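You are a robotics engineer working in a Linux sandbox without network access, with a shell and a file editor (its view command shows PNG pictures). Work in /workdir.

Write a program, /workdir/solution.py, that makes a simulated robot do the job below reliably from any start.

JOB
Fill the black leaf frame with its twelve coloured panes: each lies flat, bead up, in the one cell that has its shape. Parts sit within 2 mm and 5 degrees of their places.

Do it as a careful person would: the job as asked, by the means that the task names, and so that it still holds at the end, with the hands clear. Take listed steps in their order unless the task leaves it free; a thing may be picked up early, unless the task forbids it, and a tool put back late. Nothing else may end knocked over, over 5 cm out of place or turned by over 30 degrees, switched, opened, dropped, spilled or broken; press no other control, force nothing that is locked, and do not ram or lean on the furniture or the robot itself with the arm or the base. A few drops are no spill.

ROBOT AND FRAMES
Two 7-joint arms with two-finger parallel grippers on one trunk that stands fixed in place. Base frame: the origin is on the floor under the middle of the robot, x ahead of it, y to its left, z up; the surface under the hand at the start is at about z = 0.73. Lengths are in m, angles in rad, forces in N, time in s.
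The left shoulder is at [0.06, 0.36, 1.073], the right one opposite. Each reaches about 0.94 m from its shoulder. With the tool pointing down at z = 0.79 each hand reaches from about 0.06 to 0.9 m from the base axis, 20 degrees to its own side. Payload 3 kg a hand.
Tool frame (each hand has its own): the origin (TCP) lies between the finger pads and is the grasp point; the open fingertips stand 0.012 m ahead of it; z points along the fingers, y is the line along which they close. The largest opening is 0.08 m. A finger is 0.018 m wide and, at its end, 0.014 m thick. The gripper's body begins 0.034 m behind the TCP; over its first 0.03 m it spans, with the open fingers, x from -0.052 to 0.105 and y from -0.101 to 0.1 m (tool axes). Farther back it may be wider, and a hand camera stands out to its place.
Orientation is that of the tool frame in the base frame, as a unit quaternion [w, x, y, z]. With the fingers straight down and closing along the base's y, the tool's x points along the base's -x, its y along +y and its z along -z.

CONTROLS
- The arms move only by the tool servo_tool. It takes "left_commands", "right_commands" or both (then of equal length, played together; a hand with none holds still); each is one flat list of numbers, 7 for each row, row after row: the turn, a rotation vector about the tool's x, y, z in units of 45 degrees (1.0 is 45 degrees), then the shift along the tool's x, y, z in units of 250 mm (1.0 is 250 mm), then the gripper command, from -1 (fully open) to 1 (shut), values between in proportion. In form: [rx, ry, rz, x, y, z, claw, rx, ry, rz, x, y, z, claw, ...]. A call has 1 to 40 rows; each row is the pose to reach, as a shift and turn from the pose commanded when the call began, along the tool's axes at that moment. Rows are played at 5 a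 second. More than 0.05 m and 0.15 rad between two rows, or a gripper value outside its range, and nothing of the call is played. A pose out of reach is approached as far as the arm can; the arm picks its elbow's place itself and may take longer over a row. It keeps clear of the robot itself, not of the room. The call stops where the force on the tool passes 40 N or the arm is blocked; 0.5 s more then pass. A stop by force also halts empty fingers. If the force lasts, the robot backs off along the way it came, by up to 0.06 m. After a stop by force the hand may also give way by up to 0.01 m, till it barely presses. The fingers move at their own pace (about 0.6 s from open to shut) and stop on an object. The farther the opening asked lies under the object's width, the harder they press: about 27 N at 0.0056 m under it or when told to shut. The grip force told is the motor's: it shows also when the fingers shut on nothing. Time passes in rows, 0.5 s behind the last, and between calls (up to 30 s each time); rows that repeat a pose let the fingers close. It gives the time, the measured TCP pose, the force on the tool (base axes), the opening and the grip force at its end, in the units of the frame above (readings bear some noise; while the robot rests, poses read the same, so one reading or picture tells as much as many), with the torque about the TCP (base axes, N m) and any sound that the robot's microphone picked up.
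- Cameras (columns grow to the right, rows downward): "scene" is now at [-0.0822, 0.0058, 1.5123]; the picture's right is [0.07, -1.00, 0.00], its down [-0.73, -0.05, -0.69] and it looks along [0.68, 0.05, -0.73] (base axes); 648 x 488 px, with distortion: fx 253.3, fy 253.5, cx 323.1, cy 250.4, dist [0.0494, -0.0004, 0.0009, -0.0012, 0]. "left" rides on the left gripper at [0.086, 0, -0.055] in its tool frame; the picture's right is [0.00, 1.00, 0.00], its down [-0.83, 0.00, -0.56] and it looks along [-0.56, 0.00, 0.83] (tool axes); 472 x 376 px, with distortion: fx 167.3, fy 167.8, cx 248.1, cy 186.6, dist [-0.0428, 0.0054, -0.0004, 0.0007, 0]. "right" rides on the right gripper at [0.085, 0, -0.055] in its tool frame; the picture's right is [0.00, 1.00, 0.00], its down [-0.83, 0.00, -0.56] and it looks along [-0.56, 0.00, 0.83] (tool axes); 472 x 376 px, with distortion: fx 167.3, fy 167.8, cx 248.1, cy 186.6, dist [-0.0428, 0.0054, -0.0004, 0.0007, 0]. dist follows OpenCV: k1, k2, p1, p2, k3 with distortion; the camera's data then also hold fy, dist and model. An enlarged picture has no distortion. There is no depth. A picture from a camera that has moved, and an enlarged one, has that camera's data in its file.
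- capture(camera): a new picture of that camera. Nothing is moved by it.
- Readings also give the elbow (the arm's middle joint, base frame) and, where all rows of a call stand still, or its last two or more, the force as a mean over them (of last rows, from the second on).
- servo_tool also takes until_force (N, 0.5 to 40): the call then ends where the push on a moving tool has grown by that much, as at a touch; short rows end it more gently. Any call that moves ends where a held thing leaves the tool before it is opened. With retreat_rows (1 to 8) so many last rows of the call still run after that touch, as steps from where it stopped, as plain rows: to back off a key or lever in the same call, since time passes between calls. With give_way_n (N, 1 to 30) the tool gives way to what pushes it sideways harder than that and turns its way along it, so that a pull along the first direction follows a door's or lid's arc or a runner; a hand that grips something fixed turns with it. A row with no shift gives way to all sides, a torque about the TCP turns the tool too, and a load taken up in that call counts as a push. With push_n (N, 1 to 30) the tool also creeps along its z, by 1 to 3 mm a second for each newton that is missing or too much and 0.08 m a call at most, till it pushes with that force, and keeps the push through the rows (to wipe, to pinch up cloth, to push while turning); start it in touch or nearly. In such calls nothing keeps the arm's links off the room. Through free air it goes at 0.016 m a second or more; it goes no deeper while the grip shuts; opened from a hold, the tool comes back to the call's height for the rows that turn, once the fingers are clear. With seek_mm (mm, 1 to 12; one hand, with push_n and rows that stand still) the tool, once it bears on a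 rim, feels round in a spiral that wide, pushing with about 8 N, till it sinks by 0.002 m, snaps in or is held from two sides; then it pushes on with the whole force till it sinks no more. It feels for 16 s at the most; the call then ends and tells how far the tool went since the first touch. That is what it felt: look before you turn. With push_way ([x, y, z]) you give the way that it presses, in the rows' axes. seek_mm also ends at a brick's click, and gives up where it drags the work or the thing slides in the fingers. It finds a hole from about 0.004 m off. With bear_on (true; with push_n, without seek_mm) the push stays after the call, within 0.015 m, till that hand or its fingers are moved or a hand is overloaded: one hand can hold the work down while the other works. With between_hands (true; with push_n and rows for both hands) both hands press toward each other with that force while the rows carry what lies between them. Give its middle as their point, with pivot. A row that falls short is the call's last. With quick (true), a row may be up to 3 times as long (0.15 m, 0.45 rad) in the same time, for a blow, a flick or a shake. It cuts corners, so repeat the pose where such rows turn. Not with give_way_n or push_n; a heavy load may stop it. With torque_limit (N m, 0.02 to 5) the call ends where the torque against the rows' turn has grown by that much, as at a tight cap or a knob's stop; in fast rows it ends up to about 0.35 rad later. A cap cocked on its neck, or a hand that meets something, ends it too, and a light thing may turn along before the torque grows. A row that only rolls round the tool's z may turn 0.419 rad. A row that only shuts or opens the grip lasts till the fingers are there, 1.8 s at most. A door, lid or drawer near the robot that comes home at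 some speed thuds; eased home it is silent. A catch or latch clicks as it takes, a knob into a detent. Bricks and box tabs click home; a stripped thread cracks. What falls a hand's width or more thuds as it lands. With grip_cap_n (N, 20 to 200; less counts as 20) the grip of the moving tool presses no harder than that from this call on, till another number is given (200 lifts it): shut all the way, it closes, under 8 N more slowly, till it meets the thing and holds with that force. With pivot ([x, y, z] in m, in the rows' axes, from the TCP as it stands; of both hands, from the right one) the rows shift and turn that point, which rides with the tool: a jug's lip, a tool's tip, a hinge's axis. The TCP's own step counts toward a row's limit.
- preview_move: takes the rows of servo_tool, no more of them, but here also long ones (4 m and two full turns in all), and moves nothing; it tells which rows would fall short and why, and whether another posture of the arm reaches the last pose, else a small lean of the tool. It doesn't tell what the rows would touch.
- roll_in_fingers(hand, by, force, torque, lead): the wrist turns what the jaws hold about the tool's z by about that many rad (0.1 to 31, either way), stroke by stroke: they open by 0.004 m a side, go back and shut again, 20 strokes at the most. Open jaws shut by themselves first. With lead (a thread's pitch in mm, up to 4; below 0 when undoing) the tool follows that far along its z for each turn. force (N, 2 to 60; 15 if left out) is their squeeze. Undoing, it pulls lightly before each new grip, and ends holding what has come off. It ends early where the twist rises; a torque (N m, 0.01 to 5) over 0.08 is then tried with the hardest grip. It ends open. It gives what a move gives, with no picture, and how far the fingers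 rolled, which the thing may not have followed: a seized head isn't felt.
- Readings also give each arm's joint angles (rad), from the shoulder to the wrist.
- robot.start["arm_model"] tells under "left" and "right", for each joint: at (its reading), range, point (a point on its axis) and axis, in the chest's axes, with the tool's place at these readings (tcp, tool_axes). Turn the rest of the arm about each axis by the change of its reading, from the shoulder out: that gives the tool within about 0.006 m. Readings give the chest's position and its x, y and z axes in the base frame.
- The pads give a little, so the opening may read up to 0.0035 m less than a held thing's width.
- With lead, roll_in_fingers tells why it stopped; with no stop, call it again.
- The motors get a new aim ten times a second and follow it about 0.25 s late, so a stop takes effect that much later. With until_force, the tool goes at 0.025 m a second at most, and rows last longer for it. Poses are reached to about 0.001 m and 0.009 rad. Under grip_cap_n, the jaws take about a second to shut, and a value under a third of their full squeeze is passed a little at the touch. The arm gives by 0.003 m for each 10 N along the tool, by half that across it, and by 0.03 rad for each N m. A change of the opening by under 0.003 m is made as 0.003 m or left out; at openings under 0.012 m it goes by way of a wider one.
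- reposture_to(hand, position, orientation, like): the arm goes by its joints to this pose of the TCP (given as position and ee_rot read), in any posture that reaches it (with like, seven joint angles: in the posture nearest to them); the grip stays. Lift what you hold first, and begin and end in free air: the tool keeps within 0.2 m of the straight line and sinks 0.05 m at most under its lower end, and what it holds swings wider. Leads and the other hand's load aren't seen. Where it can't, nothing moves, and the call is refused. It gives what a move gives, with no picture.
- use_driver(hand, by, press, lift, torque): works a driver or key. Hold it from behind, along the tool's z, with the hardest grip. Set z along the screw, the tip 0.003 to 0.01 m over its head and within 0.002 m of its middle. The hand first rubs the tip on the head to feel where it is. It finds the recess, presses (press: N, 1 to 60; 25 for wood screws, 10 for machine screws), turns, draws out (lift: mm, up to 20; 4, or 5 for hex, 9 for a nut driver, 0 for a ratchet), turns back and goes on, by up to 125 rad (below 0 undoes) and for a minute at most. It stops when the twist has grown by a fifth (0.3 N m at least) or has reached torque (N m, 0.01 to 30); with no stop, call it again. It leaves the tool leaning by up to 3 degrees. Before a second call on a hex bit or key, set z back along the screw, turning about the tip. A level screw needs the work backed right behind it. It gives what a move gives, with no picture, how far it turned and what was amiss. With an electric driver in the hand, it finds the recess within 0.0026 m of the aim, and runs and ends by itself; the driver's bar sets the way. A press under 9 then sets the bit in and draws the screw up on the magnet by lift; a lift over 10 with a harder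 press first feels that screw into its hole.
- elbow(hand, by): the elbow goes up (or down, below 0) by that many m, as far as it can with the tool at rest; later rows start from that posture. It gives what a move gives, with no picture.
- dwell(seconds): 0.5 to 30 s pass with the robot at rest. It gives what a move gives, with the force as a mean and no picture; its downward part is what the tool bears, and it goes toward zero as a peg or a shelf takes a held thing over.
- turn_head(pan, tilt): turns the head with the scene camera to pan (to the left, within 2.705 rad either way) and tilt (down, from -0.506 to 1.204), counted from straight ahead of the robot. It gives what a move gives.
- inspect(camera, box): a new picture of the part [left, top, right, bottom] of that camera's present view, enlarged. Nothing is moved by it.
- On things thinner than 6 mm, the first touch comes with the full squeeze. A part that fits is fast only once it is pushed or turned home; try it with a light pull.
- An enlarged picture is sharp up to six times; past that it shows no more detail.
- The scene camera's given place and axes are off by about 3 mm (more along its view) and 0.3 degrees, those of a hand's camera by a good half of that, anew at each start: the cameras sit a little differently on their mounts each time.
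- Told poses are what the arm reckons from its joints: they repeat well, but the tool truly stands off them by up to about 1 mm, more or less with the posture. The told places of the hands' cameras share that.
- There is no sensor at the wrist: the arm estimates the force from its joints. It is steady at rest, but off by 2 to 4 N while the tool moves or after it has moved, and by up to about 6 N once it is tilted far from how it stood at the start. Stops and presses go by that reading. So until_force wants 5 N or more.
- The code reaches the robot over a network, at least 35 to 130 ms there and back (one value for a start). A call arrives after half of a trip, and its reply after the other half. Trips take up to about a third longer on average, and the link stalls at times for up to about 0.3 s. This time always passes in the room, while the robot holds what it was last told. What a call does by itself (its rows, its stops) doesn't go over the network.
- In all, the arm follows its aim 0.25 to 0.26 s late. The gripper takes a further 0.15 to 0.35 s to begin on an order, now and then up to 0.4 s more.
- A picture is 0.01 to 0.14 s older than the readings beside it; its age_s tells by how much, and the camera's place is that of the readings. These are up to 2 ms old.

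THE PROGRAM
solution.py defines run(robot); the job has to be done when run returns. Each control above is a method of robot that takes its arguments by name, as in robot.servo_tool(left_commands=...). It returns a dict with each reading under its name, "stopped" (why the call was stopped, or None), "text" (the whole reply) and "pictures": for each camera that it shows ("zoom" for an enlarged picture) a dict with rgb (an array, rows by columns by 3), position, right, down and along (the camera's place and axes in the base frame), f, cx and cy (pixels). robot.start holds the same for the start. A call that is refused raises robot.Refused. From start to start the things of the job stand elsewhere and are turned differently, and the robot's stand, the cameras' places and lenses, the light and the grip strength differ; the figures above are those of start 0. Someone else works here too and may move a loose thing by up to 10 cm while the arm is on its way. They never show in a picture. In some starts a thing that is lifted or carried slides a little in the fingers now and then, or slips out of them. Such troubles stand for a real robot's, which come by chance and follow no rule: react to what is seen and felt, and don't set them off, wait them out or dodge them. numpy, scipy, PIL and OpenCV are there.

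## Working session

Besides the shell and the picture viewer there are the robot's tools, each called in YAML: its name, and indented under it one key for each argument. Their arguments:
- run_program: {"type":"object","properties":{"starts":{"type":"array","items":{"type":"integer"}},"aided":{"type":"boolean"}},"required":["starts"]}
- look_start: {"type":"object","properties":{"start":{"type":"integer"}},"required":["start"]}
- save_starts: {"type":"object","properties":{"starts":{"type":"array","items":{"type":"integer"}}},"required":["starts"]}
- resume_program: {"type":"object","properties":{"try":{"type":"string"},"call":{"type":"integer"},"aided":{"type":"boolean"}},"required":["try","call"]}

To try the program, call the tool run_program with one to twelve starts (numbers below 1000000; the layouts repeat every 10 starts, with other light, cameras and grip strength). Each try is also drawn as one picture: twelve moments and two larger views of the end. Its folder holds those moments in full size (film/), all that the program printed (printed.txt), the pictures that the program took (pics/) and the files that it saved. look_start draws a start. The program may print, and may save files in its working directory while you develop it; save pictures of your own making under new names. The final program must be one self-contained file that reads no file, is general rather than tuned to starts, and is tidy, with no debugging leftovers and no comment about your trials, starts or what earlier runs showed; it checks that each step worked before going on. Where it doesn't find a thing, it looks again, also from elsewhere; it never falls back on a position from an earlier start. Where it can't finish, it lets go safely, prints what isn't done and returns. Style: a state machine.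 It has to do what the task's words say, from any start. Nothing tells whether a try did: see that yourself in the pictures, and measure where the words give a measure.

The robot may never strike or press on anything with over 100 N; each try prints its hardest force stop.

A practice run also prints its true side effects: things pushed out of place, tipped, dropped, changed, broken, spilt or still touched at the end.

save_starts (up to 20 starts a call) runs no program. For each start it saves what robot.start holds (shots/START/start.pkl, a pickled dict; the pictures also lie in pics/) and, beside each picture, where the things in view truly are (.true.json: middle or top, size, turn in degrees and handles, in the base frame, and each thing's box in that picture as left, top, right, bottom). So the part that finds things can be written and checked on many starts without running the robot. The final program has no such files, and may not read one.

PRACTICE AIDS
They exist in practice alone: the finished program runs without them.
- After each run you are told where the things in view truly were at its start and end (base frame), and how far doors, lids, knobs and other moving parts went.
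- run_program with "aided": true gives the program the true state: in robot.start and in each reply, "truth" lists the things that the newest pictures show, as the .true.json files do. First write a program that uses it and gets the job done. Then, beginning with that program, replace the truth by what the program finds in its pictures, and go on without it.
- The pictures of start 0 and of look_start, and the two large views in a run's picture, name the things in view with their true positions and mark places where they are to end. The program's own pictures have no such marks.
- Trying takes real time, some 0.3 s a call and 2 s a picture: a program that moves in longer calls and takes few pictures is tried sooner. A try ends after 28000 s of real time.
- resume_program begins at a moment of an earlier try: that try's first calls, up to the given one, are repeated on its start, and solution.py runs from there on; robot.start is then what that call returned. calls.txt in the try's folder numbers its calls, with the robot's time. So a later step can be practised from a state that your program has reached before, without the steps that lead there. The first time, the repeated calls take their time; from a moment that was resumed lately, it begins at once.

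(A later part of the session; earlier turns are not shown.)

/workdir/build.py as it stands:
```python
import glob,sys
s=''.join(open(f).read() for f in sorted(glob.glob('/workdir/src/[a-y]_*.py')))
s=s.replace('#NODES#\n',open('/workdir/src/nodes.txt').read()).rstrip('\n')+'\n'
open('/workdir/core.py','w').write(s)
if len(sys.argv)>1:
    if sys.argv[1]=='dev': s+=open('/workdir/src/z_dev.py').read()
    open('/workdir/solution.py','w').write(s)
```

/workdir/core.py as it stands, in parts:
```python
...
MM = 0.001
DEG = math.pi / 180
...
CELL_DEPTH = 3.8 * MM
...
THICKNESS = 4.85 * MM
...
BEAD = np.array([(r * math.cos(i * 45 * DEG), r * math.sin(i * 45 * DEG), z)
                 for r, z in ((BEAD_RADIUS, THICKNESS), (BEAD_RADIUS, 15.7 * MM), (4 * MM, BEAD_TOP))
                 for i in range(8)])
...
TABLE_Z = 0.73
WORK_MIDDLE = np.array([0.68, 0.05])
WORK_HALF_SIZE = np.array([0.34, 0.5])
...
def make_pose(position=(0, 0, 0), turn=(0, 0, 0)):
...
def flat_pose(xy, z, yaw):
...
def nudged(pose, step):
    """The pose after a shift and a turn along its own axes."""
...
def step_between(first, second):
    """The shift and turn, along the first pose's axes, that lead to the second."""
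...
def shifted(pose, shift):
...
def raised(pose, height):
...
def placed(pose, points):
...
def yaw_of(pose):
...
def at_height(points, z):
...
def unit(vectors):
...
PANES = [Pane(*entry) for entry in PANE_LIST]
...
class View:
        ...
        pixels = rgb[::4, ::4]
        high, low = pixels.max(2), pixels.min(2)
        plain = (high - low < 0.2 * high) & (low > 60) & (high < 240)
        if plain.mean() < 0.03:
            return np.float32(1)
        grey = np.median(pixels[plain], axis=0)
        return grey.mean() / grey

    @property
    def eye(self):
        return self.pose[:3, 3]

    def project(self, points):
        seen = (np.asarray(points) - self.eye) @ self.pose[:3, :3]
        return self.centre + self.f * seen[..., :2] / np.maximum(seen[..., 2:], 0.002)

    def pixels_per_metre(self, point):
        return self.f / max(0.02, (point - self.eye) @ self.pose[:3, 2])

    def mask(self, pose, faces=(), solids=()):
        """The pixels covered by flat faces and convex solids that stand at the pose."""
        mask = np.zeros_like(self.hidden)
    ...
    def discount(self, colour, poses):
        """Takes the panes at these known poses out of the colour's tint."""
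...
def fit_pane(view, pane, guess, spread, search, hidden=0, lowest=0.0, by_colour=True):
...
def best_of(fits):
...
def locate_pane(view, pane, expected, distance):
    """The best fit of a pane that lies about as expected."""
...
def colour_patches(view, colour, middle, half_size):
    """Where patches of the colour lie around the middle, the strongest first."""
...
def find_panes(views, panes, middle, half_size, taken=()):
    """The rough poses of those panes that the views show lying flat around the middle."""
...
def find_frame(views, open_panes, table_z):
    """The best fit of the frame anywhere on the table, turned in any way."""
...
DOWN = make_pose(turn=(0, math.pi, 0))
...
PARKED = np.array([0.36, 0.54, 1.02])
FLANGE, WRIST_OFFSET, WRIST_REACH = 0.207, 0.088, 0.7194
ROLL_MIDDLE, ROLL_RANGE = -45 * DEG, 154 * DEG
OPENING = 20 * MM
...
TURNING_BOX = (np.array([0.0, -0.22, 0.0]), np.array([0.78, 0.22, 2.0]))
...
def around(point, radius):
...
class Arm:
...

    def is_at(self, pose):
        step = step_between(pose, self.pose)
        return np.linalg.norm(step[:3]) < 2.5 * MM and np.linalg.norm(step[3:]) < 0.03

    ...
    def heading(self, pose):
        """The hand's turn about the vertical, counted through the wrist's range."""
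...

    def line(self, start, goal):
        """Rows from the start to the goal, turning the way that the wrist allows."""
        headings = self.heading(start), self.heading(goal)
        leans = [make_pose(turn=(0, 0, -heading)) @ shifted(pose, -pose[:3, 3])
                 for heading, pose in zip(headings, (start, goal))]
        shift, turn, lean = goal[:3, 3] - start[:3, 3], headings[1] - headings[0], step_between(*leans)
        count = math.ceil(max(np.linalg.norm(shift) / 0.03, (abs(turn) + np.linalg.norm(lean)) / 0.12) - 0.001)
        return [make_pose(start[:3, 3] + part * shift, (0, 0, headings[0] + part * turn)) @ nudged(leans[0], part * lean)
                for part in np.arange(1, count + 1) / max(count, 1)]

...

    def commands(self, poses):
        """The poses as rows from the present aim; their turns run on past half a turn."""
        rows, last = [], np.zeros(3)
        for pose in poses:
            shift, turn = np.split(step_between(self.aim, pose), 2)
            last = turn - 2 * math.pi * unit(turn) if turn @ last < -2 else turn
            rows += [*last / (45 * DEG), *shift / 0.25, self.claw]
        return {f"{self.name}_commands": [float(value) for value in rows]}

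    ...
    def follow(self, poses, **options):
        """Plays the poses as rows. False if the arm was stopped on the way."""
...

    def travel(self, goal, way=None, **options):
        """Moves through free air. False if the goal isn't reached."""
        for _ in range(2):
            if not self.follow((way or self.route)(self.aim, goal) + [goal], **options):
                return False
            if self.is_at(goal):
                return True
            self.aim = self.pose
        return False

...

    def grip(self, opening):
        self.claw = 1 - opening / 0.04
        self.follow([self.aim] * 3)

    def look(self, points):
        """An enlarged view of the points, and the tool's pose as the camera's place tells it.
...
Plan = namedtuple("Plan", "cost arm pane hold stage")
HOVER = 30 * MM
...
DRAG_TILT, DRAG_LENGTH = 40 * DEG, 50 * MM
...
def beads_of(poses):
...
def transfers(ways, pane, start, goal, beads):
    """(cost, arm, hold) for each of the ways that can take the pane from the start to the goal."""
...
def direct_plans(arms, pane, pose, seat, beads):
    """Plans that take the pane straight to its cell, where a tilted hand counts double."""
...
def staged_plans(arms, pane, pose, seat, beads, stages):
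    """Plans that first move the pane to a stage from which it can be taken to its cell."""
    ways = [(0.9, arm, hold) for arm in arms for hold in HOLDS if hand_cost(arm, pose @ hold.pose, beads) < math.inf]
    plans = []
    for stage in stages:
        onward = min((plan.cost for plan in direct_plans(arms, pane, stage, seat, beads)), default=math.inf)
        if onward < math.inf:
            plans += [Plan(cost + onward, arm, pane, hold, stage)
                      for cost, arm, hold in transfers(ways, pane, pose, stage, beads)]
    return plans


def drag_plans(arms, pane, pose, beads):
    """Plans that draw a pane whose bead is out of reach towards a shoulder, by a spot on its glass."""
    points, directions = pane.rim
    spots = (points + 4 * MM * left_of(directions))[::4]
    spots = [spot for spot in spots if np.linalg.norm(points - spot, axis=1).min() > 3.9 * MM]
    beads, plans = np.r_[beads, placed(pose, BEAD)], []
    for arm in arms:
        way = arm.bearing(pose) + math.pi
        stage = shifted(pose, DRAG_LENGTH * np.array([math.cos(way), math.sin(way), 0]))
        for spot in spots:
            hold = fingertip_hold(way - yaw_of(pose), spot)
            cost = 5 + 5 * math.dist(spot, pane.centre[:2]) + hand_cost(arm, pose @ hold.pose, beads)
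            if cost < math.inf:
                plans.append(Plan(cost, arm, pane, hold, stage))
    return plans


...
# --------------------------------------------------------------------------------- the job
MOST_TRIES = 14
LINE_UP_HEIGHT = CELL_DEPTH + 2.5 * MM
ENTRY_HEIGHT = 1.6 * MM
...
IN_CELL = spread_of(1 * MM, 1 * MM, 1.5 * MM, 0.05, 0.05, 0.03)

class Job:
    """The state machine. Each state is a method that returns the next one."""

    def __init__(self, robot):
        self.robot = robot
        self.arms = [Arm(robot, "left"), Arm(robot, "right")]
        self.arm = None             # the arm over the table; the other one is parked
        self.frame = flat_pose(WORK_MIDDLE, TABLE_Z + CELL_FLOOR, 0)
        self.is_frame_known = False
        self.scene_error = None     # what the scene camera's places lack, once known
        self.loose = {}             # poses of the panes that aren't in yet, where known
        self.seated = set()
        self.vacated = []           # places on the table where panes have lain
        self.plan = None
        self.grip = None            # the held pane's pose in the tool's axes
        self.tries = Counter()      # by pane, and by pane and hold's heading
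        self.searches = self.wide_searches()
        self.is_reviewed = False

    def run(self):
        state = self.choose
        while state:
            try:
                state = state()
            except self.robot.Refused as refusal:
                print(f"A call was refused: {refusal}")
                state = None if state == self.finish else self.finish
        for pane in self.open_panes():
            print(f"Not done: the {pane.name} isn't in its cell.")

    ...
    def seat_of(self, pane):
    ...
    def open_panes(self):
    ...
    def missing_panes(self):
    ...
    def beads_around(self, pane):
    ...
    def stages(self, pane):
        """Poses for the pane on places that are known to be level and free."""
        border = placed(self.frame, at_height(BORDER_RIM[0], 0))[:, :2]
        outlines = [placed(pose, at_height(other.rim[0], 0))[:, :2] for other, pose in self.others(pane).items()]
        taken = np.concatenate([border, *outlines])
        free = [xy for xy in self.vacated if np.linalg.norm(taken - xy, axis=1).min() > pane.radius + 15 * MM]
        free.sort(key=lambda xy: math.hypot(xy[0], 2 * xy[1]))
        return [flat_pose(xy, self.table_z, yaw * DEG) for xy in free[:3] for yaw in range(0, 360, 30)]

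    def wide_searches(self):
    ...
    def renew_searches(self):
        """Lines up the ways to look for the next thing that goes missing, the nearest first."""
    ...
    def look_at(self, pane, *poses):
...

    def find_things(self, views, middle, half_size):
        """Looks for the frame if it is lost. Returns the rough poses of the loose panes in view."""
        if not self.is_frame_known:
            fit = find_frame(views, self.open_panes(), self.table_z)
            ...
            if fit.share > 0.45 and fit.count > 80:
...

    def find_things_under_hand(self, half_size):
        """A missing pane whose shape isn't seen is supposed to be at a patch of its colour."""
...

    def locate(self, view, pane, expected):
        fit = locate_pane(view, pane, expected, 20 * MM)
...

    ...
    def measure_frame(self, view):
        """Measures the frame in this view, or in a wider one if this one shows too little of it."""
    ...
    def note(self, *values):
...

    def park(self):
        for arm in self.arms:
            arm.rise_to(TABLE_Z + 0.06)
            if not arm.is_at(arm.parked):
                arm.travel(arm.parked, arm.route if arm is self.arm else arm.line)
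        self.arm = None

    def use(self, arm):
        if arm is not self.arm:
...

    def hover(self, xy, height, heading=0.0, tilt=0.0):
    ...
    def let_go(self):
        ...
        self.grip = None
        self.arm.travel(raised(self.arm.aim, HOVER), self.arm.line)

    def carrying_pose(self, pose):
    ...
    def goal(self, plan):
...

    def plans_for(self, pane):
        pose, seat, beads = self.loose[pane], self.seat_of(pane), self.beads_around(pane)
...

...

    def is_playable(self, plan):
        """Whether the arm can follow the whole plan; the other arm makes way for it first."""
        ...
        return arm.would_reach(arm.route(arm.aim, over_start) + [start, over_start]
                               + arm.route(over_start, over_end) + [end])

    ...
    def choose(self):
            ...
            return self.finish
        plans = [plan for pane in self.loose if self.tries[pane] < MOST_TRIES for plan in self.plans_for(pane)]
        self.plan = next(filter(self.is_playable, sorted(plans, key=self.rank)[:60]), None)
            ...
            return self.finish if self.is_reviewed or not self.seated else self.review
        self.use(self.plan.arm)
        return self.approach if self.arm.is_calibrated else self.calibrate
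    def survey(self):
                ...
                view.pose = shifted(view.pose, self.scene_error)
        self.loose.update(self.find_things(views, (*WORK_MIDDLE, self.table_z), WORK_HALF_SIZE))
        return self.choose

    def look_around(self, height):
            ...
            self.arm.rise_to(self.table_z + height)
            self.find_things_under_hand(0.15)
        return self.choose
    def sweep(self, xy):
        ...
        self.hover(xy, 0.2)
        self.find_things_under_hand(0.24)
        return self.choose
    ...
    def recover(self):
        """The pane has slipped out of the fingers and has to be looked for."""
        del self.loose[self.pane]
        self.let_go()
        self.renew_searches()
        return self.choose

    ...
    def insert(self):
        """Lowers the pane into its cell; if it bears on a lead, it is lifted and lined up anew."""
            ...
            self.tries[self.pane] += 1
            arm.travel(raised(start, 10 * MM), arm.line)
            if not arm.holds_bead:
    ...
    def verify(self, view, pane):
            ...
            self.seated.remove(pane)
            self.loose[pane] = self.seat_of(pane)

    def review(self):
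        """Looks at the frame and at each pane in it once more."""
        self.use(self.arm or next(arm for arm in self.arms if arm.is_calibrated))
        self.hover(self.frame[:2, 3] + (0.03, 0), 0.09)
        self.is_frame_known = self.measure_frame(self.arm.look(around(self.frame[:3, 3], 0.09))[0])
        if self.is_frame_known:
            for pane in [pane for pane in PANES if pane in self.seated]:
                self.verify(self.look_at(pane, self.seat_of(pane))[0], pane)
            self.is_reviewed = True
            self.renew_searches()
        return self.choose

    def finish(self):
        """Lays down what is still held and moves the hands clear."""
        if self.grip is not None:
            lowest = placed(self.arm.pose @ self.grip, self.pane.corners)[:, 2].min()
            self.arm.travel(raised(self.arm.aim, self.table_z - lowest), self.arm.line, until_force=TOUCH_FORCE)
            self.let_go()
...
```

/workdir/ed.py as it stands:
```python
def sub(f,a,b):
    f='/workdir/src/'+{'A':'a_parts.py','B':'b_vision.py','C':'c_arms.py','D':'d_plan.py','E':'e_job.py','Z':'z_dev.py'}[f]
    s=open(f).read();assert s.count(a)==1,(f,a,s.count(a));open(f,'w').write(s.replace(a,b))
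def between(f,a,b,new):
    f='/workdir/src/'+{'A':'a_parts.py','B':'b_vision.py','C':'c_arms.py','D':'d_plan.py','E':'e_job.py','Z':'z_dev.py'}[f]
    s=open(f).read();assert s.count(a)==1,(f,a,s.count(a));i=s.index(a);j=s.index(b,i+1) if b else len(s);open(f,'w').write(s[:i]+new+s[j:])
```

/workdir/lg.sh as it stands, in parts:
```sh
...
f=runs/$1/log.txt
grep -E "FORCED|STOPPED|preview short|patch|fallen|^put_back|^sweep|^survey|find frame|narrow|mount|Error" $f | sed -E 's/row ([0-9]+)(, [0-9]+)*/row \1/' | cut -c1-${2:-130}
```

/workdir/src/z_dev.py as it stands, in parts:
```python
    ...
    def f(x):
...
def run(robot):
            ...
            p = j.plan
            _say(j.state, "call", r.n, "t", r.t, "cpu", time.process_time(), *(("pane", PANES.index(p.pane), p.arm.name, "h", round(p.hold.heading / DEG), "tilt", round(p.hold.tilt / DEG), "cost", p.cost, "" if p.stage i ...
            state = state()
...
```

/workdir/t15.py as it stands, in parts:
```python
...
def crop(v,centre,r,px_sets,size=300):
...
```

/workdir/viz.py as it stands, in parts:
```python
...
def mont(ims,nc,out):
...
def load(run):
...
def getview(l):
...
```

```bash
cd /workdir && sed -n 205,275p runs/012_start89/log.txt | grep -v "pic " | sed -E 's/row ([0-9]+)(, [0-9]+)*/row \1/' | cut -c1-150; ls runs/012_start89/film; sed -n 200,222p runs/012_start89/calls.txt | cut -c1-60 | xargs
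```

```text
   floor 0.19 [-0.30 -1.20 2.10]
check call 163 t 311.80 cpu 89.12
     frame 1.00 101 [0.34 0.08 0.31 -0.71 0.32 0.61] [0.03 0.10 0.16]
   seated 8 0.85 248 0.65 0.77 -0.49
choose call 164 t 311.80 cpu 89.33
approach call 165 t 311.80 cpu 90.58 pane 6 right h 68 tilt 0 cost 0.27 
   look 0.96 442 [-3.15 -0.46 -0.54 -0.98 3.82 -58.09]
grasp call 167 t 315.90 cpu 90.79
carry call 169 t 320.00 cpu 90.80
   FORCED DROP [717.78 -26.02 784.60]
recover call 171 t 325.00 cpu 90.81
choose call 173 t 328.00 cpu 90.81
look_around call 173 t 328.00 cpu 90.81
   patch [0.71 -0.06 0.74]
choose call 175 t 329.10 cpu 93.38
approach call 176 t 329.10 cpu 95.35 pane 6 right h 22 tilt 20 cost 1.90 
   look 0.46 223 [-5.06 -5.61 1.95 26.22 -52.45 -506.63]
   fallen 0.96 191 [704.41 -63.68 743.54] 36.93
choose call 178 t 335.50 cpu 100.11
approach call 179 t 335.50 cpu 101.49 pane 6 right h 248 tilt 0 cost 0.23 
   look 0.95 448 [-0.09 -0.17 1.19 12.12 -5.07 -0.69]
grasp call 182 t 349.50 cpu 101.69
carry call 184 t 353.70 cpu 101.70
   FORCED DROP [703.88 -41.22 790.40]
recover call 186 t 356.80 cpu 101.71
choose call 189 t 360.00 cpu 101.71
look_around call 189 t 360.00 cpu 101.71
choose call 192 t 361.70 cpu 103.35
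   preview short right hand would fall short: row 1 (row 1: joint 5, 6 at its end (1 is at the shoulder); short by 0.004 m and 0.087 rad; ano
   preview short right hand would fall short: row 1 (row 1: joint 5, 6 at its end (1 is at the shoulder); short by 0.003 m and 0.192 
   preview short right hand would fall short: row 1 (row 1: joint 5, 6 at its end (1 is at the shoulder); short by 0.004 m and 0.087 
   preview short left hand would fall short: row 27 (row 27: the arm would meet the other arm; short by 0.009 m and 0.035 rad; no clear posture reache
calibrate call 205 t 372.20 cpu 104.54
   STOPPED call 206 stopped in row 22 (left hand): the force on the tool passed its limit at 40 N (the readings are from after the stop) (hand on the 
   calibrate 0.91 712 [676.85 12.07 736.53]
   STOPPED call 208 stopped in row 6 (left hand): the force on the tool passed its limit at 44 N (the readings are from after the stop) (hand on the o
   calibrate 0.86 579 [678.41 14.10 735.48]
   STOPPED call 210 stopped in row 8 (left hand): the force on the tool passed its limit at 40 N (the readings are from after the stop) (hand on the o
   calibrate 0.81 446 [675.84 10.40 736.56]
   calibrate 0.92 731 [680.17 12.18 735.30]
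choose call 214 t 389.50 cpu 105.34
look_around call 214 t 389.50 cpu 105.34
   STOPPED call 215 stopped in row 2 (right hand): the force on the tool passed its limit at 44 N (the readings are from after the stop) (hand on the 
   find frame 0.90 1458 [681.15 11.83 736.65]
choose call 216 t 390.80 cpu 108.84
calibrate call 217 t 390.80 cpu 109.69
   STOPPED call 218 stopped in row 23 (right hand): the force on the tool passed its limit at 48 N (the readings are from after the stop) (hand on the
   calibrate 0.84 663 [679.17 13.19 735.61]
   calibrate 0.94 827 [677.85 11.30 735.36]
   calibrate 0.95 768 [677.88 11.43 735.79]
   calibrate 0.95 783 [677.94 11.63 735.62]
choose call 228 t 408.00 cpu 110.70
survey call 228 t 408.00 cpu 110.70
   find frame 0.91 1430 [680.94 10.98 736.96]
00_0s.png
01_33s.png
02_80s.png
03_113s.png
04_147s.png
05_187s.png
06_260s.png
07_334s.png
08_414s.png
09_523s.png
10_716s.png
11_839s.png
200 368.5 s preview_move 201 368.7 s preview_move 202 369.7 s servo_tool 203 370.5 s servo_tool 204 371.3 s servo_tool 205 372.2 s servo_tool 206 377.0 s servo_tool 207 377.1 s inspect 208 379.1 s servo_tool 209 379.2 s inspect 210 382.6 s servo_tool 211 382.8 s inspect 212 388.5 s servo_tool 213 389.5 s servo_tool 214 389.6 s inspect 215 390.8 s servo_tool 216 390.9 s inspect 217 395.4 s preview_move 218 400.4 s servo_tool 219 400.5 s inspect 220 402.7 s servo_tool 221 403.7 s servo_tool 222 403.9 s inspect
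```

```bash
cd /workdir && python -c "
from PIL import Image
Image.open('runs/012_start89/film.png').crop((0,0,1280,600)).save('m.png')"
```

```text
(no output)
```

View /workdir/m.png

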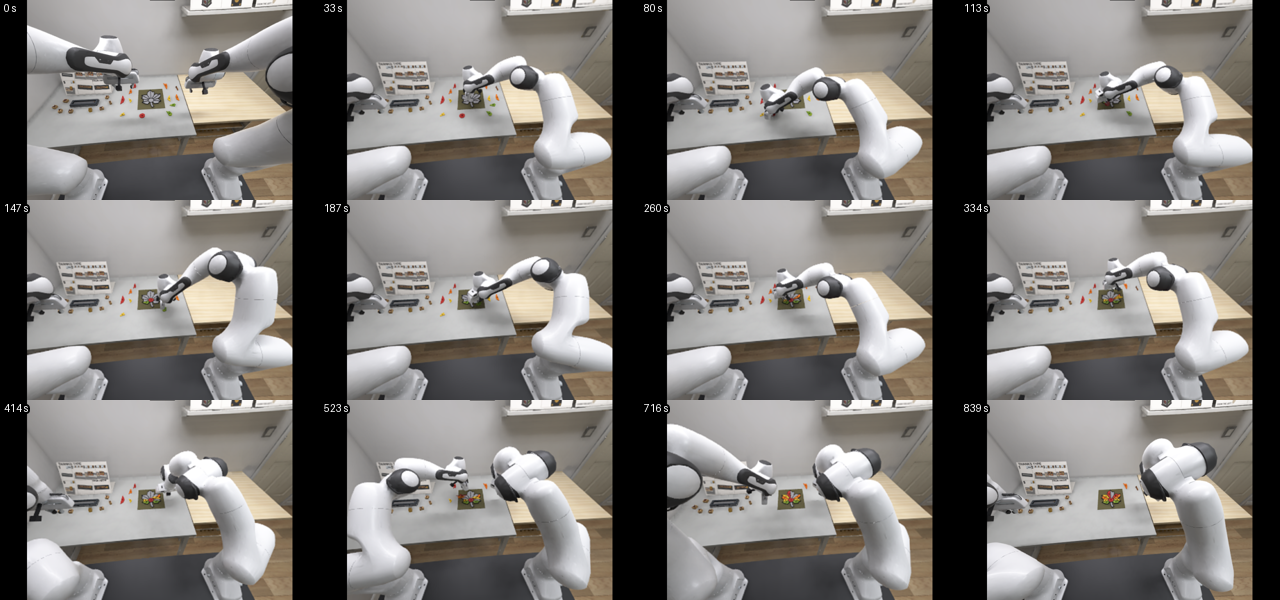

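```bash
cd /workdir && grep -n -E "seated 6|pane 6 " runs/012_start65/log.txt | cut -c1-120; awk '/pane 6 /{c++} c>=1' runs/012_start65/log.txt | grep -E -A14 "pane 6 " | grep -E "FORCED|look|fallen|seated|patch|pic" | tail -12 | cut -c1-120; echo; tail -42 runs/012_start47/log.txt | grep -v -E "pic |seated"| sed -E 's/row ([0-9]+)(, [0-9]+)*/row \1/' | cut -c1-140; grep -n -E "pane 2 |seated 2|fallen" runs/012_start47/log.txt | cut -c1-120
```

```text
75:approach call 52 t 87.00 cpu 22.19 pane 6 right h 68 tilt 0 cost 0.10 
86:approach call 63 t 105.10 cpu 26.04 pane 6 right h 248 tilt 0 cost 0.04 
97:approach call 75 t 125.10 cpu 29.55 pane 6 right h 22 tilt 0 cost 0.07 
99:   seated 6 0.58 243 1.05 0.58 0.70
525:   seated 6 0.41 197 1.20 1.08 -0.49
537:approach call 403 t 620.20 cpu 80.49 pane 6 left h 68 tilt 0 cost 0.03 
539:   seated 6 0.54 242 1.39 3.31 0.72
   pic 20
   pic 21
   seated 6 0.58 243 1.05 0.58 0.70
   pic 22
   look 0.99 487 [2.50 2.68 -0.52 2.67 0.64 71.71]
   FORCED DROP [667.14 -21.47 784.30]
look_around call 87 t 152.40 cpu 30.34
   pic 23
   pic 118
   seated 6 0.54 242 1.39 3.31 0.72
   pic 119
   pic 120

     frame 0.96 43 [0.20 -0.01 -0.26 0.20 -0.15 -1.38] [0.05 0.12 0.18]
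   align 0.24 [0.19 -0.05 6.60 -0.23 0.77 9.32]
insert call 309 t 507.80 cpu 100.98
   insert 0.06 [0.30 1.20 -0.70]
   floor 0.56 [0.50 0.00 0.70]
check call 313 t 513.10 cpu 100.99
     narrow 0.00 0
     frame 0.82 79 [-0.32 0.31 0.20 -1.38 2.53 2.09] [0.05 0.17 0.15]
choose call 315 t 513.10 cpu 101.13
review call 315 t 513.10 cpu 101.96
     narrow 0.78 517
     frame 0.78 517 [0.25 2.05 0.74 -0.22 0.75 0.32] [0.04 0.05 0.09]
choose call 328 t 516.40 cpu 102.87
finish call 328 t 516.40 cpu 103.84
   find frame 0.63 483 [681.20 11.75 736.29]
32:   fallen 0.93 333 [585.21 -5.04 736.97] 18.14
157:approach call 118 t 199.10 cpu 47.31 pane 2 right h 292 tilt 0 cost 0.10 
353:   fallen 0.76 173 [890.22 -218.09 728.44] 0.51
```

```bash
cd /workdir && sed -n 157,182p runs/012_start47/log.txt | cut -c1-130; cat > pv.py <<'E'
import sys
from viz import *
ims=[]
for a in sys.argv[1:]:
    run,i=a.split(':');run=[r for r in __import__('os').listdir('runs') if r.endswith('_start'+run)][-1] if '_' not in run else run
    l=load(run)[int(i)];v,_=getview(l)
    im=np.clip(v.rgb,0,255).astype(np.uint8);s=300/max(im.shape[:2]);im=cv2.resize(im,None,fx=s,fy=s,interpolation=cv2.INTER_AREA)
    o=np.zeros((250,300,3),np.uint8);o[:min(250,im.shape[0]),:im.shape[1]]=im[:250]
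    ims.append((f"{a} {l['state']} {l['pane']}",o))
mont(ims,4,'m.png')
E
for s in 28 53 76; do echo == $s; grep -E "FORCED|fallen|patch|^approach|preview" runs/012_start$s/log.txt | cut -c1-90 | awk '{ if ($1=="approach") printf "A%s/%s/%s ", $9,$12,$14; else if ($1=="FORCED") printf "DROP "; else if ($1=="fallen") printf "(f %s lean %s) ", $2, $NF; else if ($1=="patch") printf "(p%s) ", ($2=="None"?"-":""); else printf "!" } END {print ""}'; done
```

```text
approach call 118 t 199.10 cpu 47.31 pane 2 right h 292 tilt 0 cost 0.10 
   pic 33
   look 0.98 484 [3.22 1.92 -0.48 3.19 -1.24 62.86]
grasp call 120 t 203.90 cpu 47.48
carry call 122 t 207.80 cpu 47.49
   FORCED DROP [716.41 -52.35 783.22]
recover call 124 t 213.80 cpu 47.50
choose call 126 t 216.00 cpu 47.51
look_around call 126 t 216.00 cpu 47.51
   pic 34
choose call 128 t 216.90 cpu 51.10
approach call 129 t 216.90 cpu 53.65 pane 6 right h 68 tilt 0 cost 0.22 
   pic 35
   look 0.97 444 [-0.71 0.56 -0.69 2.59 3.88 -15.25]
grasp call 131 t 226.80 cpu 53.83
carry call 133 t 230.60 cpu 53.84
align call 135 t 236.50 cpu 53.85
   pic 36
     slid? 0.83 0.83
     grip 0.83 275 [0.61 0.12 18.06] [0.50 0.12 0.44 -0.09 2.75 0.06]
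     frame 0.99 632 [-1.79 1.63 -0.28 -0.61 0.50 0.99] [0.06 0.05 0.10]
   align 2.31 [1.40 -1.83 29.29 0.27 1.11 -0.37]
   pic 37
     grip 0.95 316 [0.64 0.03 18.01] [0.03 -0.09 -0.05 -0.42 2.05 1.94]
     frame 0.99 378 [-0.20 0.18 -0.16 -0.87 0.41 0.15] [0.05 0.07 0.08]
   align 0.29 [0.20 0.12 6.65 -1.42 2.40 -4.50]
== 28
A9/68/0 DROP (p) A9/248/0 (f 0.91 lean 0.24) A1/68/0 A1/112/0 DROP A1/248/0 A10/248/0 DROP A10/338/0 (f 0.95 lean 13.81) A10/68/0 A0/248/0 DROP A0/68/0 A0/112/0 DROP A8/292/0 DROP (p) A8/248/0 (f 0.51 lean 33.27) (p) A8/292/0 (f 0.43 lean 31.20) A8/112/0 (f 0.75 lean 50.94) A8/338/30 (f 0.71 lean 38.62) A8/292/20 (f 0.50 lean 31.16) A3/112/0 A8/68/0 (f 0.49 lean 33.65) (p) A8/248/0 (f 0.48 lean 33.51) (p) A8/158/0 (f 0.49 lean 23.25) A2/292/0 DROP A2/112/0 A2/158/0 A6/68/0 DROP A6/22/0 A8/112/0 (f 0.57 lean 41.23) A0/248/0 A0/292/0 A8/68/0 (f 0.45 lean 55.12) A8/112/0 A8/248/0 (f 0.60 lean 40.12) A5/158/0 A7/248/0 DROP A7/68/0 (f 0.74 lean 9.03) A7/22/0 (f 0.81 lean 8.93) A5/68/0 DROP A5/22/0 A8/68/0 (f 0.57 lean 18.20) (p) A4/292/20 A4/158/0 DROP A4/202/0 (f 0.88 lean 28.50) A4/158/0 A11/79/40 A11/68/20 (f 0.78 lean 0.78) 
== 53
A9/68/0 A1/68/0 DROP A1/112/0 (f 0.92 lean 16.84) A1/292/0 DROP A1/248/0 A6/248/0 (f 0.54 lean 73.60) A6/22/0 DROP A6/68/0 A10/338/0 A0/248/0 DROP A0/68/0 A0/112/0 A5/158/0 A8/112/0 DROP A8/292/0 A2/158/-10 DROP A2/292/0 A2/112/0 DROP A2/338/0 (f 0.94 lean 0.13) A4/158/0 DROP A4/202/0 A11/22/0 DROP (p) A11/68/0 (f 0.78 lean 86.46) A3/22/20 A3/112/0 A7/158/38 A7/248/0 
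== 76
A9/248/0 DROP (p) A9/68/0 (f 0.96 lean 11.32) A9/112/0 DROP A9/292/0 A1/68/0 A10/68/0 DROP A10/112/0 A10/22/0 A8/112/0 DROP A8/292/0 DROP A3/112/0 (f 0.62 lean 41.20) (p) A3/292/0 (f 0.96 lean 0.49) A3/158/0 A8/112/0 (f 0.69 lean 0.39) A5/338/0 DROP A5/22/0 (f 0.96 lean 9.73) A5/22/0 DROP A5/158/0 A0/248/0 DROP A0/68/0 A0/112/0 A2/292/0 DROP A2/112/0 (f 0.50 lean 46.30) A2/158/0 (f 0.55 lean 20.56) (p) A2/292/0 (f 0.47 lean 43.06) (p) A2/338/0 (f 0.59 lean 36.39) (p) A2/112/0 (f 0.56 lean 40.87) A6/68/0 A2/158/0 (f 0.48 lean 20.53) A2/112/0 (f 0.66 lean 32.48) A2/292/0 (f 0.85 lean 59.25) A2/112/38 (f 0.86 lean 16.05) A2/158/0 (f 0.66 lean 43.70) A2/112/-10 (f 0.68 lean 58.07) A2/112/38 (f 0.88 lean 38.11) A2/22/0 (f 0.67 lean 55.96) A4/112/-10 A4/158/0 A11/68/30 DROP A7/158/20 A7/68/0 DROP A7/248/0 A7/68/0 
```

```bash
cd /workdir && python - <<'E'
import pickle
for run,k in (('012_start28',8),('012_start53',11),('012_start76',2),('012_start76',11),('012_start65',6),('012_start47',2)):
    L=pickle.load(open(f'runs/{run}/log.pkl','rb'))
    print(run,k,[(i,l['state'][:6]) for i,l in enumerate(L) if l['pane']==k and l['state'] in('approach','look_around')][:9], len(L))
    T=[t for t in L[-1]['truth'] if 'pane' in t['name']]
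    if len(T)==12: print('   ',{a:b for a,b in T[k].items() if a in('centre','tilt','foot_top_z')})
E
```

```text
012_start28 8 [(34, 'approa'), (35, 'look_a'), (36, 'approa'), (37, 'look_a'), (38, 'approa'), (41, 'approa'), (42, 'approa'), (43, 'approa'), (44, 'look_a')] 151
    {'centre': [0.681, 0.071, 0.744], 'tilt': 117, 'foot_top_z': [0.721, 0.767]}
012_start53 11 [(65, 'approa'), (66, 'look_a'), (67, 'approa')] 95
    {'centre': [0.615, -0.004, 0.746], 'tilt': 87, 'foot_top_z': [0.727, 0.765]}
012_start76 2 [(63, 'approa'), (64, 'look_a'), (65, 'approa'), (66, 'look_a'), (67, 'approa'), (71, 'approa'), (73, 'approa'), (75, 'approa'), (82, 'approa')] 124
    {'centre': [0.688, -0.134, 0.745], 'tilt': 123, 'foot_top_z': [0.7, 0.789]}
012_start76 11 [(98, 'approa'), (99, 'look_a')] 124
    {'centre': [0.739, -0.116, 0.742], 'tilt': 5, 'foot_top_z': [0.73, 0.754]}
012_start65 6 [(17, 'approa'), (18, 'look_a'), (19, 'approa'), (20, 'look_a'), (21, 'approa'), (118, 'approa')] 121
    {'centre': [0.669, 0.1, 0.748], 'tilt': 6, 'foot_top_z': [0.734, 0.761]}
012_start47 2 [(33, 'approa'), (34, 'look_a')] 114
    {'centre': [0.724, -0.052, 0.747], 'tilt': 7, 'foot_top_z': [0.733, 0.762]}
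```

```bash
cd /workdir && python pv.py 28:34 28:36 53:67 76:65 76:67 76:99 65:21 65:118 47:34 28:41 53:66 76:82
```

```text
(no output)
```

View /workdir/m.png

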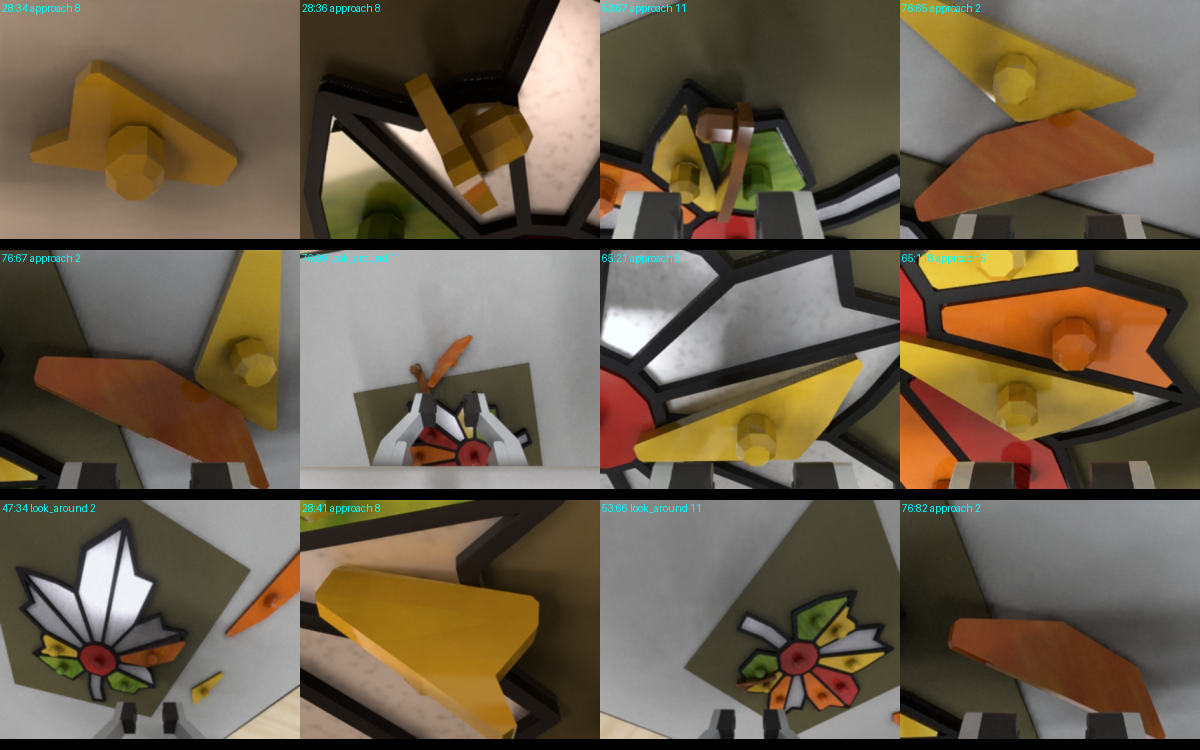

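```bash
cd /workdir && cat > moved.py <<'E'
import pickle,sys,math,numpy as np
for run in sys.argv[1:]:
    L=pickle.load(open(f'runs/{run}/log.pkl','rb'))
    if L[0]['truth'] is None and L[-1]['truth'] is None: continue
    last={};touched=set();out=[]
    for i,l in enumerate(L):
        if l['state'] in('align','look_around','set_down','check'): touched.add(l['pane'])
        for t in l['truth'] or []:
            k=(t['name'],tuple(t['size'][:2]))
            if k in last and math.dist(last[k][:2],t['centre'][:2])>.004 and t['centre'][2]<.742 and last[k][2]<.742 and (i>0 and L[i]['state']!='look_around' and L[i-1]['state']!='set_down'):
                out.append((i,l['state'],l['pane'],k[0],k[1],last[k][:2],t['centre'][:2]))
            last[k]=t['centre']
    print(run,*out,sep='\n   ')
E
python moved.py $(ls runs | grep -E "^01[012]") | cut -c1-150; cat > t18.py <<'E'
from viz import *
from t13 import arms
L=load('012_start47');l=L[-3]
for k,p in l['loose'].items():
    print(k,p[:3,3],yaw_of(p)/DEG)
    beads=beads_of([l['frame']@PANES[j].seat for j in l['seated']]+[q for j,q in l['loose'].items() if j!=k])
    print(len(direct_plans(arms,PANES[k],p,l['frame']@PANES[k].seat,beads)))
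E
python t18.py
```

```text
010_start21
010_start27
   (16, 'search', 8, 'leaf pane', (0.045, 0.029), [0.522, 0.19], [0.587, 0.143])
010_start34
011_start18
011_start37
011_start42
012_start28
   (125, 'approach', 11, 'leaf pane', (0.025, 0.056), [0.921, -0.227], [0.875, -0.235])
012_start47
   (75, 'approach', 11, 'leaf pane', (0.025, 0.056), [0.922, -0.219], [0.873, -0.227])
012_start53
   (19, 'approach', 6, 'leaf pane', (0.065, 0.055), [0.645, -0.125], [0.571, -0.145])
012_start65
012_start76
   (30, 'approach', 3, 'leaf pane', (0.067, 0.064), [0.808, 0.285], [0.763, 0.22])
012_start89
   (10, 'approach', 10, 'leaf pane', (0.048, 0.048), [0.506, 0.092], [0.532, 0.171])
2 [ 0.82006328 -0.14864356  0.73032879] -50.00000000000001
0
4 [ 0.82979254 -0.15212672  0.73060063] -100.0
0
```

```bash
cd /workdir && python - <<'E'
from ed import *
between('C','    def line(self','    def commands(','''    def lean(self, pose):
        """The pose's orientation with its heading taken out."""
        return make_pose(turn=(0, 0, -self.heading(pose))) @ shifted(pose, -pose[:3, 3])

    def line(self, start, goal):
        """Rows from the start to the goal, turning the way that the wrist allows."""
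        shift, turn = goal[:3, 3] - start[:3, 3], self.heading(goal) - self.heading(start)
        lean = step_between(self.lean(start), self.lean(goal))
        count = math.ceil(max(np.linalg.norm(shift) / 0.03, (abs(turn) + np.linalg.norm(lean)) / 0.12) - 0.001)
        return [make_pose(start[:3, 3] + part * shift, (0, 0, self.heading(start) + part * turn))
                @ nudged(self.lean(start), part * lean) for part in np.arange(1, count + 1) / max(count, 1)]

    def route(self, start, goal, is_loaded=False):
        """Rows from the start to the goal by way of the turning box, where an empty hand is upright."""
        stops, step = [start, goal], step_between(start, goal)
        if np.linalg.norm(step[:3]) > 0.04 or np.linalg.norm(step[3:]) > 0.2:
            for pose in (start, goal):
                place = np.clip(pose[:3, 3], *TURNING_BOX)
                outward = (place - self.shoulder) * (1, 1, 0)
                place -= unit(outward) * max(0, np.linalg.norm(outward) - UPRIGHT_REACH)
                stops.insert(-1, make_pose(place, (0, 0, self.heading(pose))) @ (self.lean(goal) if is_loaded else DOWN))
        return [row for first, second in zip(stops, stops[1:]) for row in self.line(first, second)]

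''')
sub('C','FLANGE, WRIST_OFFSET, WRIST_REACH = 0.207, 0.088, 0.7194\n','FLANGE, WRIST_OFFSET, WRIST_REACH, UPRIGHT_REACH = 0.207, 0.088, 0.7194, 0.785\n')
sub('C','''    def is_at(self''','''    @property
    def is_wound_up(self):
        """Whether the forearm has rolled so far that the wrist is near the end of its range."""
        return abs(self.reading[f"{self.name}_joint angles"][4]) > 1.8

    def is_at(self''')
between('C','    def travel(','    def grip(','''    def travel(self, goal, straight=False, **options):
        """Moves through free air. False if the goal isn't reached."""
        for _ in range(2):
            rows = self.line(self.aim, goal) if straight else self.route(self.aim, goal, self.holds_bead)
            if not self.follow(rows + [goal], **options):
                return False
            if self.is_at(goal):
                return True
            self.aim = self.pose
        return False

    def rise_to(self, z):
        return self.aim[2, 3] >= z or self.travel(raised(self.aim, z - self.aim[2, 3]), straight=True)

    def park(self, straight):
        """Goes to the arm's own side; by its joints where the wrist is wound up."""
        self.rise_to(TABLE_Z + (0.15 if self.is_wound_up else 0.06))
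        if self.is_wound_up or not (self.is_at(self.parked) or self.travel(self.parked, straight)):
            self.rise_to(TABLE_Z + 0.15)
            self.reading = self.robot.reposture_to(
                hand=self.name, position=self.parked[:3, 3].tolist(), orientation=[0, 0, 1, 0],
                like=list(self.robot.start[f"{self.name}_joint angles"]))
            self.aim = self.pose
        return self.is_at(self.parked)

''')
sub('D','''    plans = []
    for stage in stages:
        onward = min((plan.cost for plan in direct_plans(arms, pane, stage, seat, beads)), default=math.inf)
        if onward < math.inf:
            plans += [Plan(cost + onward, arm, pane, hold, stage)
                      for cost, arm, hold in transfers(ways, pane, pose, stage, beads)]
    return plans
''','''    onward = [min((plan.cost for plan in direct_plans(arms, pane, stage, seat, beads)), default=math.inf)
              for stage in (stages if ways else [])]
    plans = []
    for way in ways:
        options = [Plan(cost + rest, arm, pane, hold, stage) for stage, rest in zip(stages, onward) if rest < math.inf
                   for cost, arm, hold in transfers([way], pane, pose, stage, beads)]
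        plans += sorted(options, key=lambda plan: plan.cost)[:3]
    return plans
''')
between('E','    def park(self','    def use(','''    def park(self):
        for arm in self.arms:
            if not arm.park(straight=arm is not self.arm):
                raise Stuck(f"the {arm.name} arm doesn't get out of the way")
        self.arm = None

''')
sub('E','class Job:','''class Stuck(Exception):
    """The job can't go on safely."""


class Job:''')
sub('E','''            except self.robot.Refused as refusal:
                print(f"A call was refused: {refusal}")
''','''            except (self.robot.Refused, Stuck) as reason:
                print(f"Giving up: {reason}")
''')
sub('E','''        self.arm.travel(raised(self.arm.aim, HOVER), self.arm.line)
''','''        self.arm.rise_to(self.arm.aim[2, 3] + HOVER)
''')
sub('E','arm.travel(raised(start, 10 * MM), arm.line)','arm.rise_to(start[2, 3] + 10 * MM)')
sub('E','self.table_z - lowest), self.arm.line, until','self.table_z - lowest), straight=True, until')
sub('E','''        free.sort(key=lambda xy: math.hypot(xy[0], 2 * xy[1]))
        return [flat_pose(xy, self.table_z, yaw * DEG) for xy in free[:3] for yaw in range(0, 360, 30)]
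''','''        free = [xy for xy in free if any(math.dist(xy, arm.shoulder[:2]) < UPRIGHT_REACH for arm in self.arms)]
        free.sort(key=lambda xy: math.dist(xy, self.loose[pane][:2, 3]))
        return [flat_pose(xy, self.table_z, yaw * DEG) for xy in free[:4] for yaw in range(0, 360, 30)]
''')
between('E','    def plans_for(','    def is_playable(','''    def plans(self):
        """The ways to go on, the best first. A pane that has fallen goes before the others."""
        panes = [pane for pane in self.loose if self.tries[pane] < MOST_TRIES]
        for group in ([pane for pane in panes if pane is self.fallen and self.tries[pane] < MOST_TRIES / 2], panes):
            cases = [(self.arms, pane, self.loose[pane], self.seat_of(pane), self.beads_around(pane)) for pane in group]
            plans = sorted((plan for case in cases for plan in direct_plans(*case)), key=self.rank)
            yield from [plan for plan in plans if plan.cost + self.wear(plan) < 1][:20]
            plans += [plan for case in cases for plan in staged_plans(*case, self.stages(case[1])) + drag_plans(*case)]
            yield from sorted(plans, key=self.rank)[:60]

    def wear(self, plan):
        return 0.3 * self.tries[plan.pane, plan.hold.heading]

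    def rank(self, plan):
        """Cheap plans go first, those near the hand and those with a hold that hasn't been tried."""
        way = math.dist(self.loose[plan.pane][:2, 3], plan.arm.aim[:2, 3])
        return plan.cost + self.wear(plan) + 0.5 * (plan.arm is not self.arm) + 0.5 * way

''')
sub('D','def drag_plans(arms, pane, pose, beads):','def drag_plans(arms, pane, pose, seat, beads):')
sub('D','''    points, directions = pane.rim
    spots =''','''    if any(math.dist(pose[:2, 3], arm.shoulder[:2]) < UPRIGHT_REACH + DRAG_LENGTH for arm in arms):
        return []
    points, directions = pane.rim
    spots =''')
sub('D','def drag_plans(arms, pane, pose, seat, beads):','def drag_plans(arms, pane, pose, beads):')
sub('E','''            plans += [plan for case in cases for plan in staged_plans(*case, self.stages(case[1])) + drag_plans(*case)]
''','''            for arms, pane, pose, seat, beads in cases:
                plans += staged_plans(arms, pane, pose, seat, beads, self.stages(pane)) + drag_plans(arms, pane, pose, beads)
''')
sub('D','''                plans.append(Plan(cost, arm, pane, hold, stage))
    return plans
''','''                plans.append(Plan(cost, arm, pane, hold, stage))
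    return sorted(plans, key=lambda plan: plan.cost)[:5]
''')
sub('D','cost = 5 + 5 * math','cost = 2.6 + 5 * math')
sub('E','arm.route(over_start, over_end) + [end])','arm.route(over_start, over_end, is_loaded=True) + [end])')
between('E','        plans = [plan for pane in self.loose if self.tries','        self.use(self.plan.arm)','''        if self.arm and self.arm.is_wound_up:
            self.park()
        self.plan = next(filter(self.is_playable, self.plans()), None)
        if self.plan is None:
            return self.finish if self.is_reviewed or self.tries[self.review] >= MOST_REVIEWS else self.review
''')
sub('E','MOST_TRIES = 14\n','MOST_TRIES, MOST_REVIEWS = 14, 5\n')
sub('E','''        self.tries = Counter()      # by pane, and by pane and hold's heading
''','''        self.fallen = None          # the pane that slipped out of the fingers last
        self.tries = Counter()
''')
sub('E','''        del self.loose[self.pane]
        self.let_go()
        self.renew_searches()
''','''        self.fallen = self.pane
        del self.loose[self.pane]
        self.let_go()
        self.renew_searches()
''')
sub('E','''            self.loose[pane] = self.seat_of(pane)

''','''            self.loose[pane], self.fallen = self.seat_of(pane), pane

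''')
between('E','    def review(','    def finish(','''    def review(self):
        """Looks at each pane in the frame once more; those that are left over are searched for anew."""
        self.tries[self.review] += 1
        self.loose, self.searches = {}, self.wide_searches()
        if self.seated:
            self.use(self.arm or next(arm for arm in self.arms if arm.is_calibrated))
            self.hover(self.frame[:2, 3] + (0.03, 0), 0.09)
            self.is_frame_known = self.measure_frame(self.arm.look(around(self.frame[:3, 3], 0.09))[0])
        for pane in [pane for pane in PANES if pane in self.seated and self.is_frame_known]:
            self.verify(self.look_at(pane, self.seat_of(pane))[0], pane)
        self.is_reviewed = self.is_frame_known
        return self.choose

''')
between('E','    def find_things(self','    def locate(self','''    def look_for_frame(self, views):
        if not self.is_frame_known:
            fit = find_frame(views, self.open_panes(), self.table_z)
            self.note("find frame", fit.share, fit.count, fit.pose[:3, 3] / MM)
            if fit.share > 0.45 and fit.count > 80:
                self.frame = flat_pose(fit.pose[:2, 3], self.frame[2, 3], yaw_of(fit.pose))
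                self.is_frame_known = True

    def look_under_hand(self, half_size):
        """Looks for what is missing; a pane whose shape isn't seen is supposed to be at a patch of its colour."""
        spot = np.r_[self.arm.aim[:2, 3], self.table_z + 5 * MM]
        view, _ = self.arm.look(around(spot, 1.2 * half_size))
        self.look_for_frame([view])
        for pane in self.missing_panes():
            view.discount(pane.colour, self.others(pane))
        self.loose.update(find_panes([view], self.missing_panes(), spot - (0, 0, 5 * MM), half_size))
        for pane in self.missing_panes():
            view.discount(pane.colour, self.others(pane))
            patch = next(colour_patches(view, pane.colour, spot + (0, 0, 7 * MM), half_size), None)
            self.note("patch", patch)
            if patch is not None:
                self.loose[pane] = flat_pose(patch, patch[2], 0)

''')
sub('E','self.find_things_under_hand(0.15)','self.look_under_hand(0.15)')
sub('E','self.find_things_under_hand(0.24)','self.look_under_hand(0.24)')
sub('E','''        self.loose.update(self.find_things(views, (*WORK_MIDDLE, self.table_z), WORK_HALF_SIZE))
''','''        self.look_for_frame(views)
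        seated = [placed(self.seat_of(pane), pane.centre) for pane in self.seated]
        self.loose.update(find_panes(views, self.open_panes(), (*WORK_MIDDLE, self.table_z), WORK_HALF_SIZE, seated))
''')
sub('Z','''"cpu", time.process_time(),''','''"cpu", time.process_time(), *(["J", np.array(j.arm.reading[j.arm.name + "_joint angles"])] if j.arm and j.state in ("choose", "carry", "set_down") else []),''')
E
python build.py; cat > t19.py <<'E'
from viz import *
import os,time
def fits(l,pane,frame):
    v,tool=getview(l)
    seat=frame@pane.seat
    others=[frame@PANES[k].seat for k in l['seated'] if PANES[k] is not pane]
    beads=v.mask(np.eye(4),solids=[placed(p,BEAD) for p in others])
    fit=best_of([fit_pane(v,pane,seat,IN_CELL,s,beads,CELL_DEPTH-.5*MM,c) for s,c in((MM,False),(2*MM,True))])
    free=locate_pane(v,pane,raised(seat,2*MM),20*MM)
    def off(f):
        top=at_height(pane.outline,THICKNESS)
        eye,seen=placed(np.linalg.inv(seat),v.eye),placed(np.linalg.inv(seat)@f.pose,top)
        return np.linalg.norm(eye+(seen-eye)*(THICKNESS-eye[2])/(seen-eye)[:,2:]-top,axis=1).max()/MM, np.ptp(seen[:,2])/MM
    return fit.share,*off(fit),free.share,*off(free)
if __name__=='__main__':
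    R=[]
    for run in ('011_start18','012_start65','012_start28','012_start89'):
        L=load(run)
        for i,l in enumerate(L[:-1]):
            if l['state']=='check' and L[i-1]['state']!='check':
                j=i+1
                while L[j]['state']=='check': j+=1
                R.append((run[-2:],i,l['pane'],*np.round(fits(l,PANES[l['pane']],L[j]['frame']),2)))
    A=np.array([r[3:] for r in R]);print(len(A));print(np.percentile(A,[0,5,50,95,100],axis=0).round(2))
    print([r for r in R if r[6]>r[3]+.05 and r[7]>2])
    L=load('012_start65')
    for i in (21,118): print(np.round(fits(L[i],PANES[6],L[i]['frame']),2))
E
python t19.py
```

```text
44
[[0.6  0.12 0.06 0.63 0.11 0.06]
 [0.67 0.32 0.06 0.64 0.2  0.07]
 [0.78 0.55 0.29 0.7  0.55 0.28]
 [0.93 1.27 1.03 0.78 3.43 1.27]
 [0.93 1.68 2.07 0.84 5.43 5.92]]
[('65', 97, 4, np.float64(0.68), np.float64(0.95), np.float64(0.68), np.float64(0.76), np.float64(2.89), np.float64(2.05)), ('28', 134, 11, np.float64(0.67), np.float64(0.73), np.float64(1.05), np.float64(0.74), np.float64(3.52), np.float64(5.92))]
[ 0.58  1.05  0.58  0.91 23.84  5.8 ]
[ 0.54  1.39  3.31  0.78 13.93  6.1 ]
```

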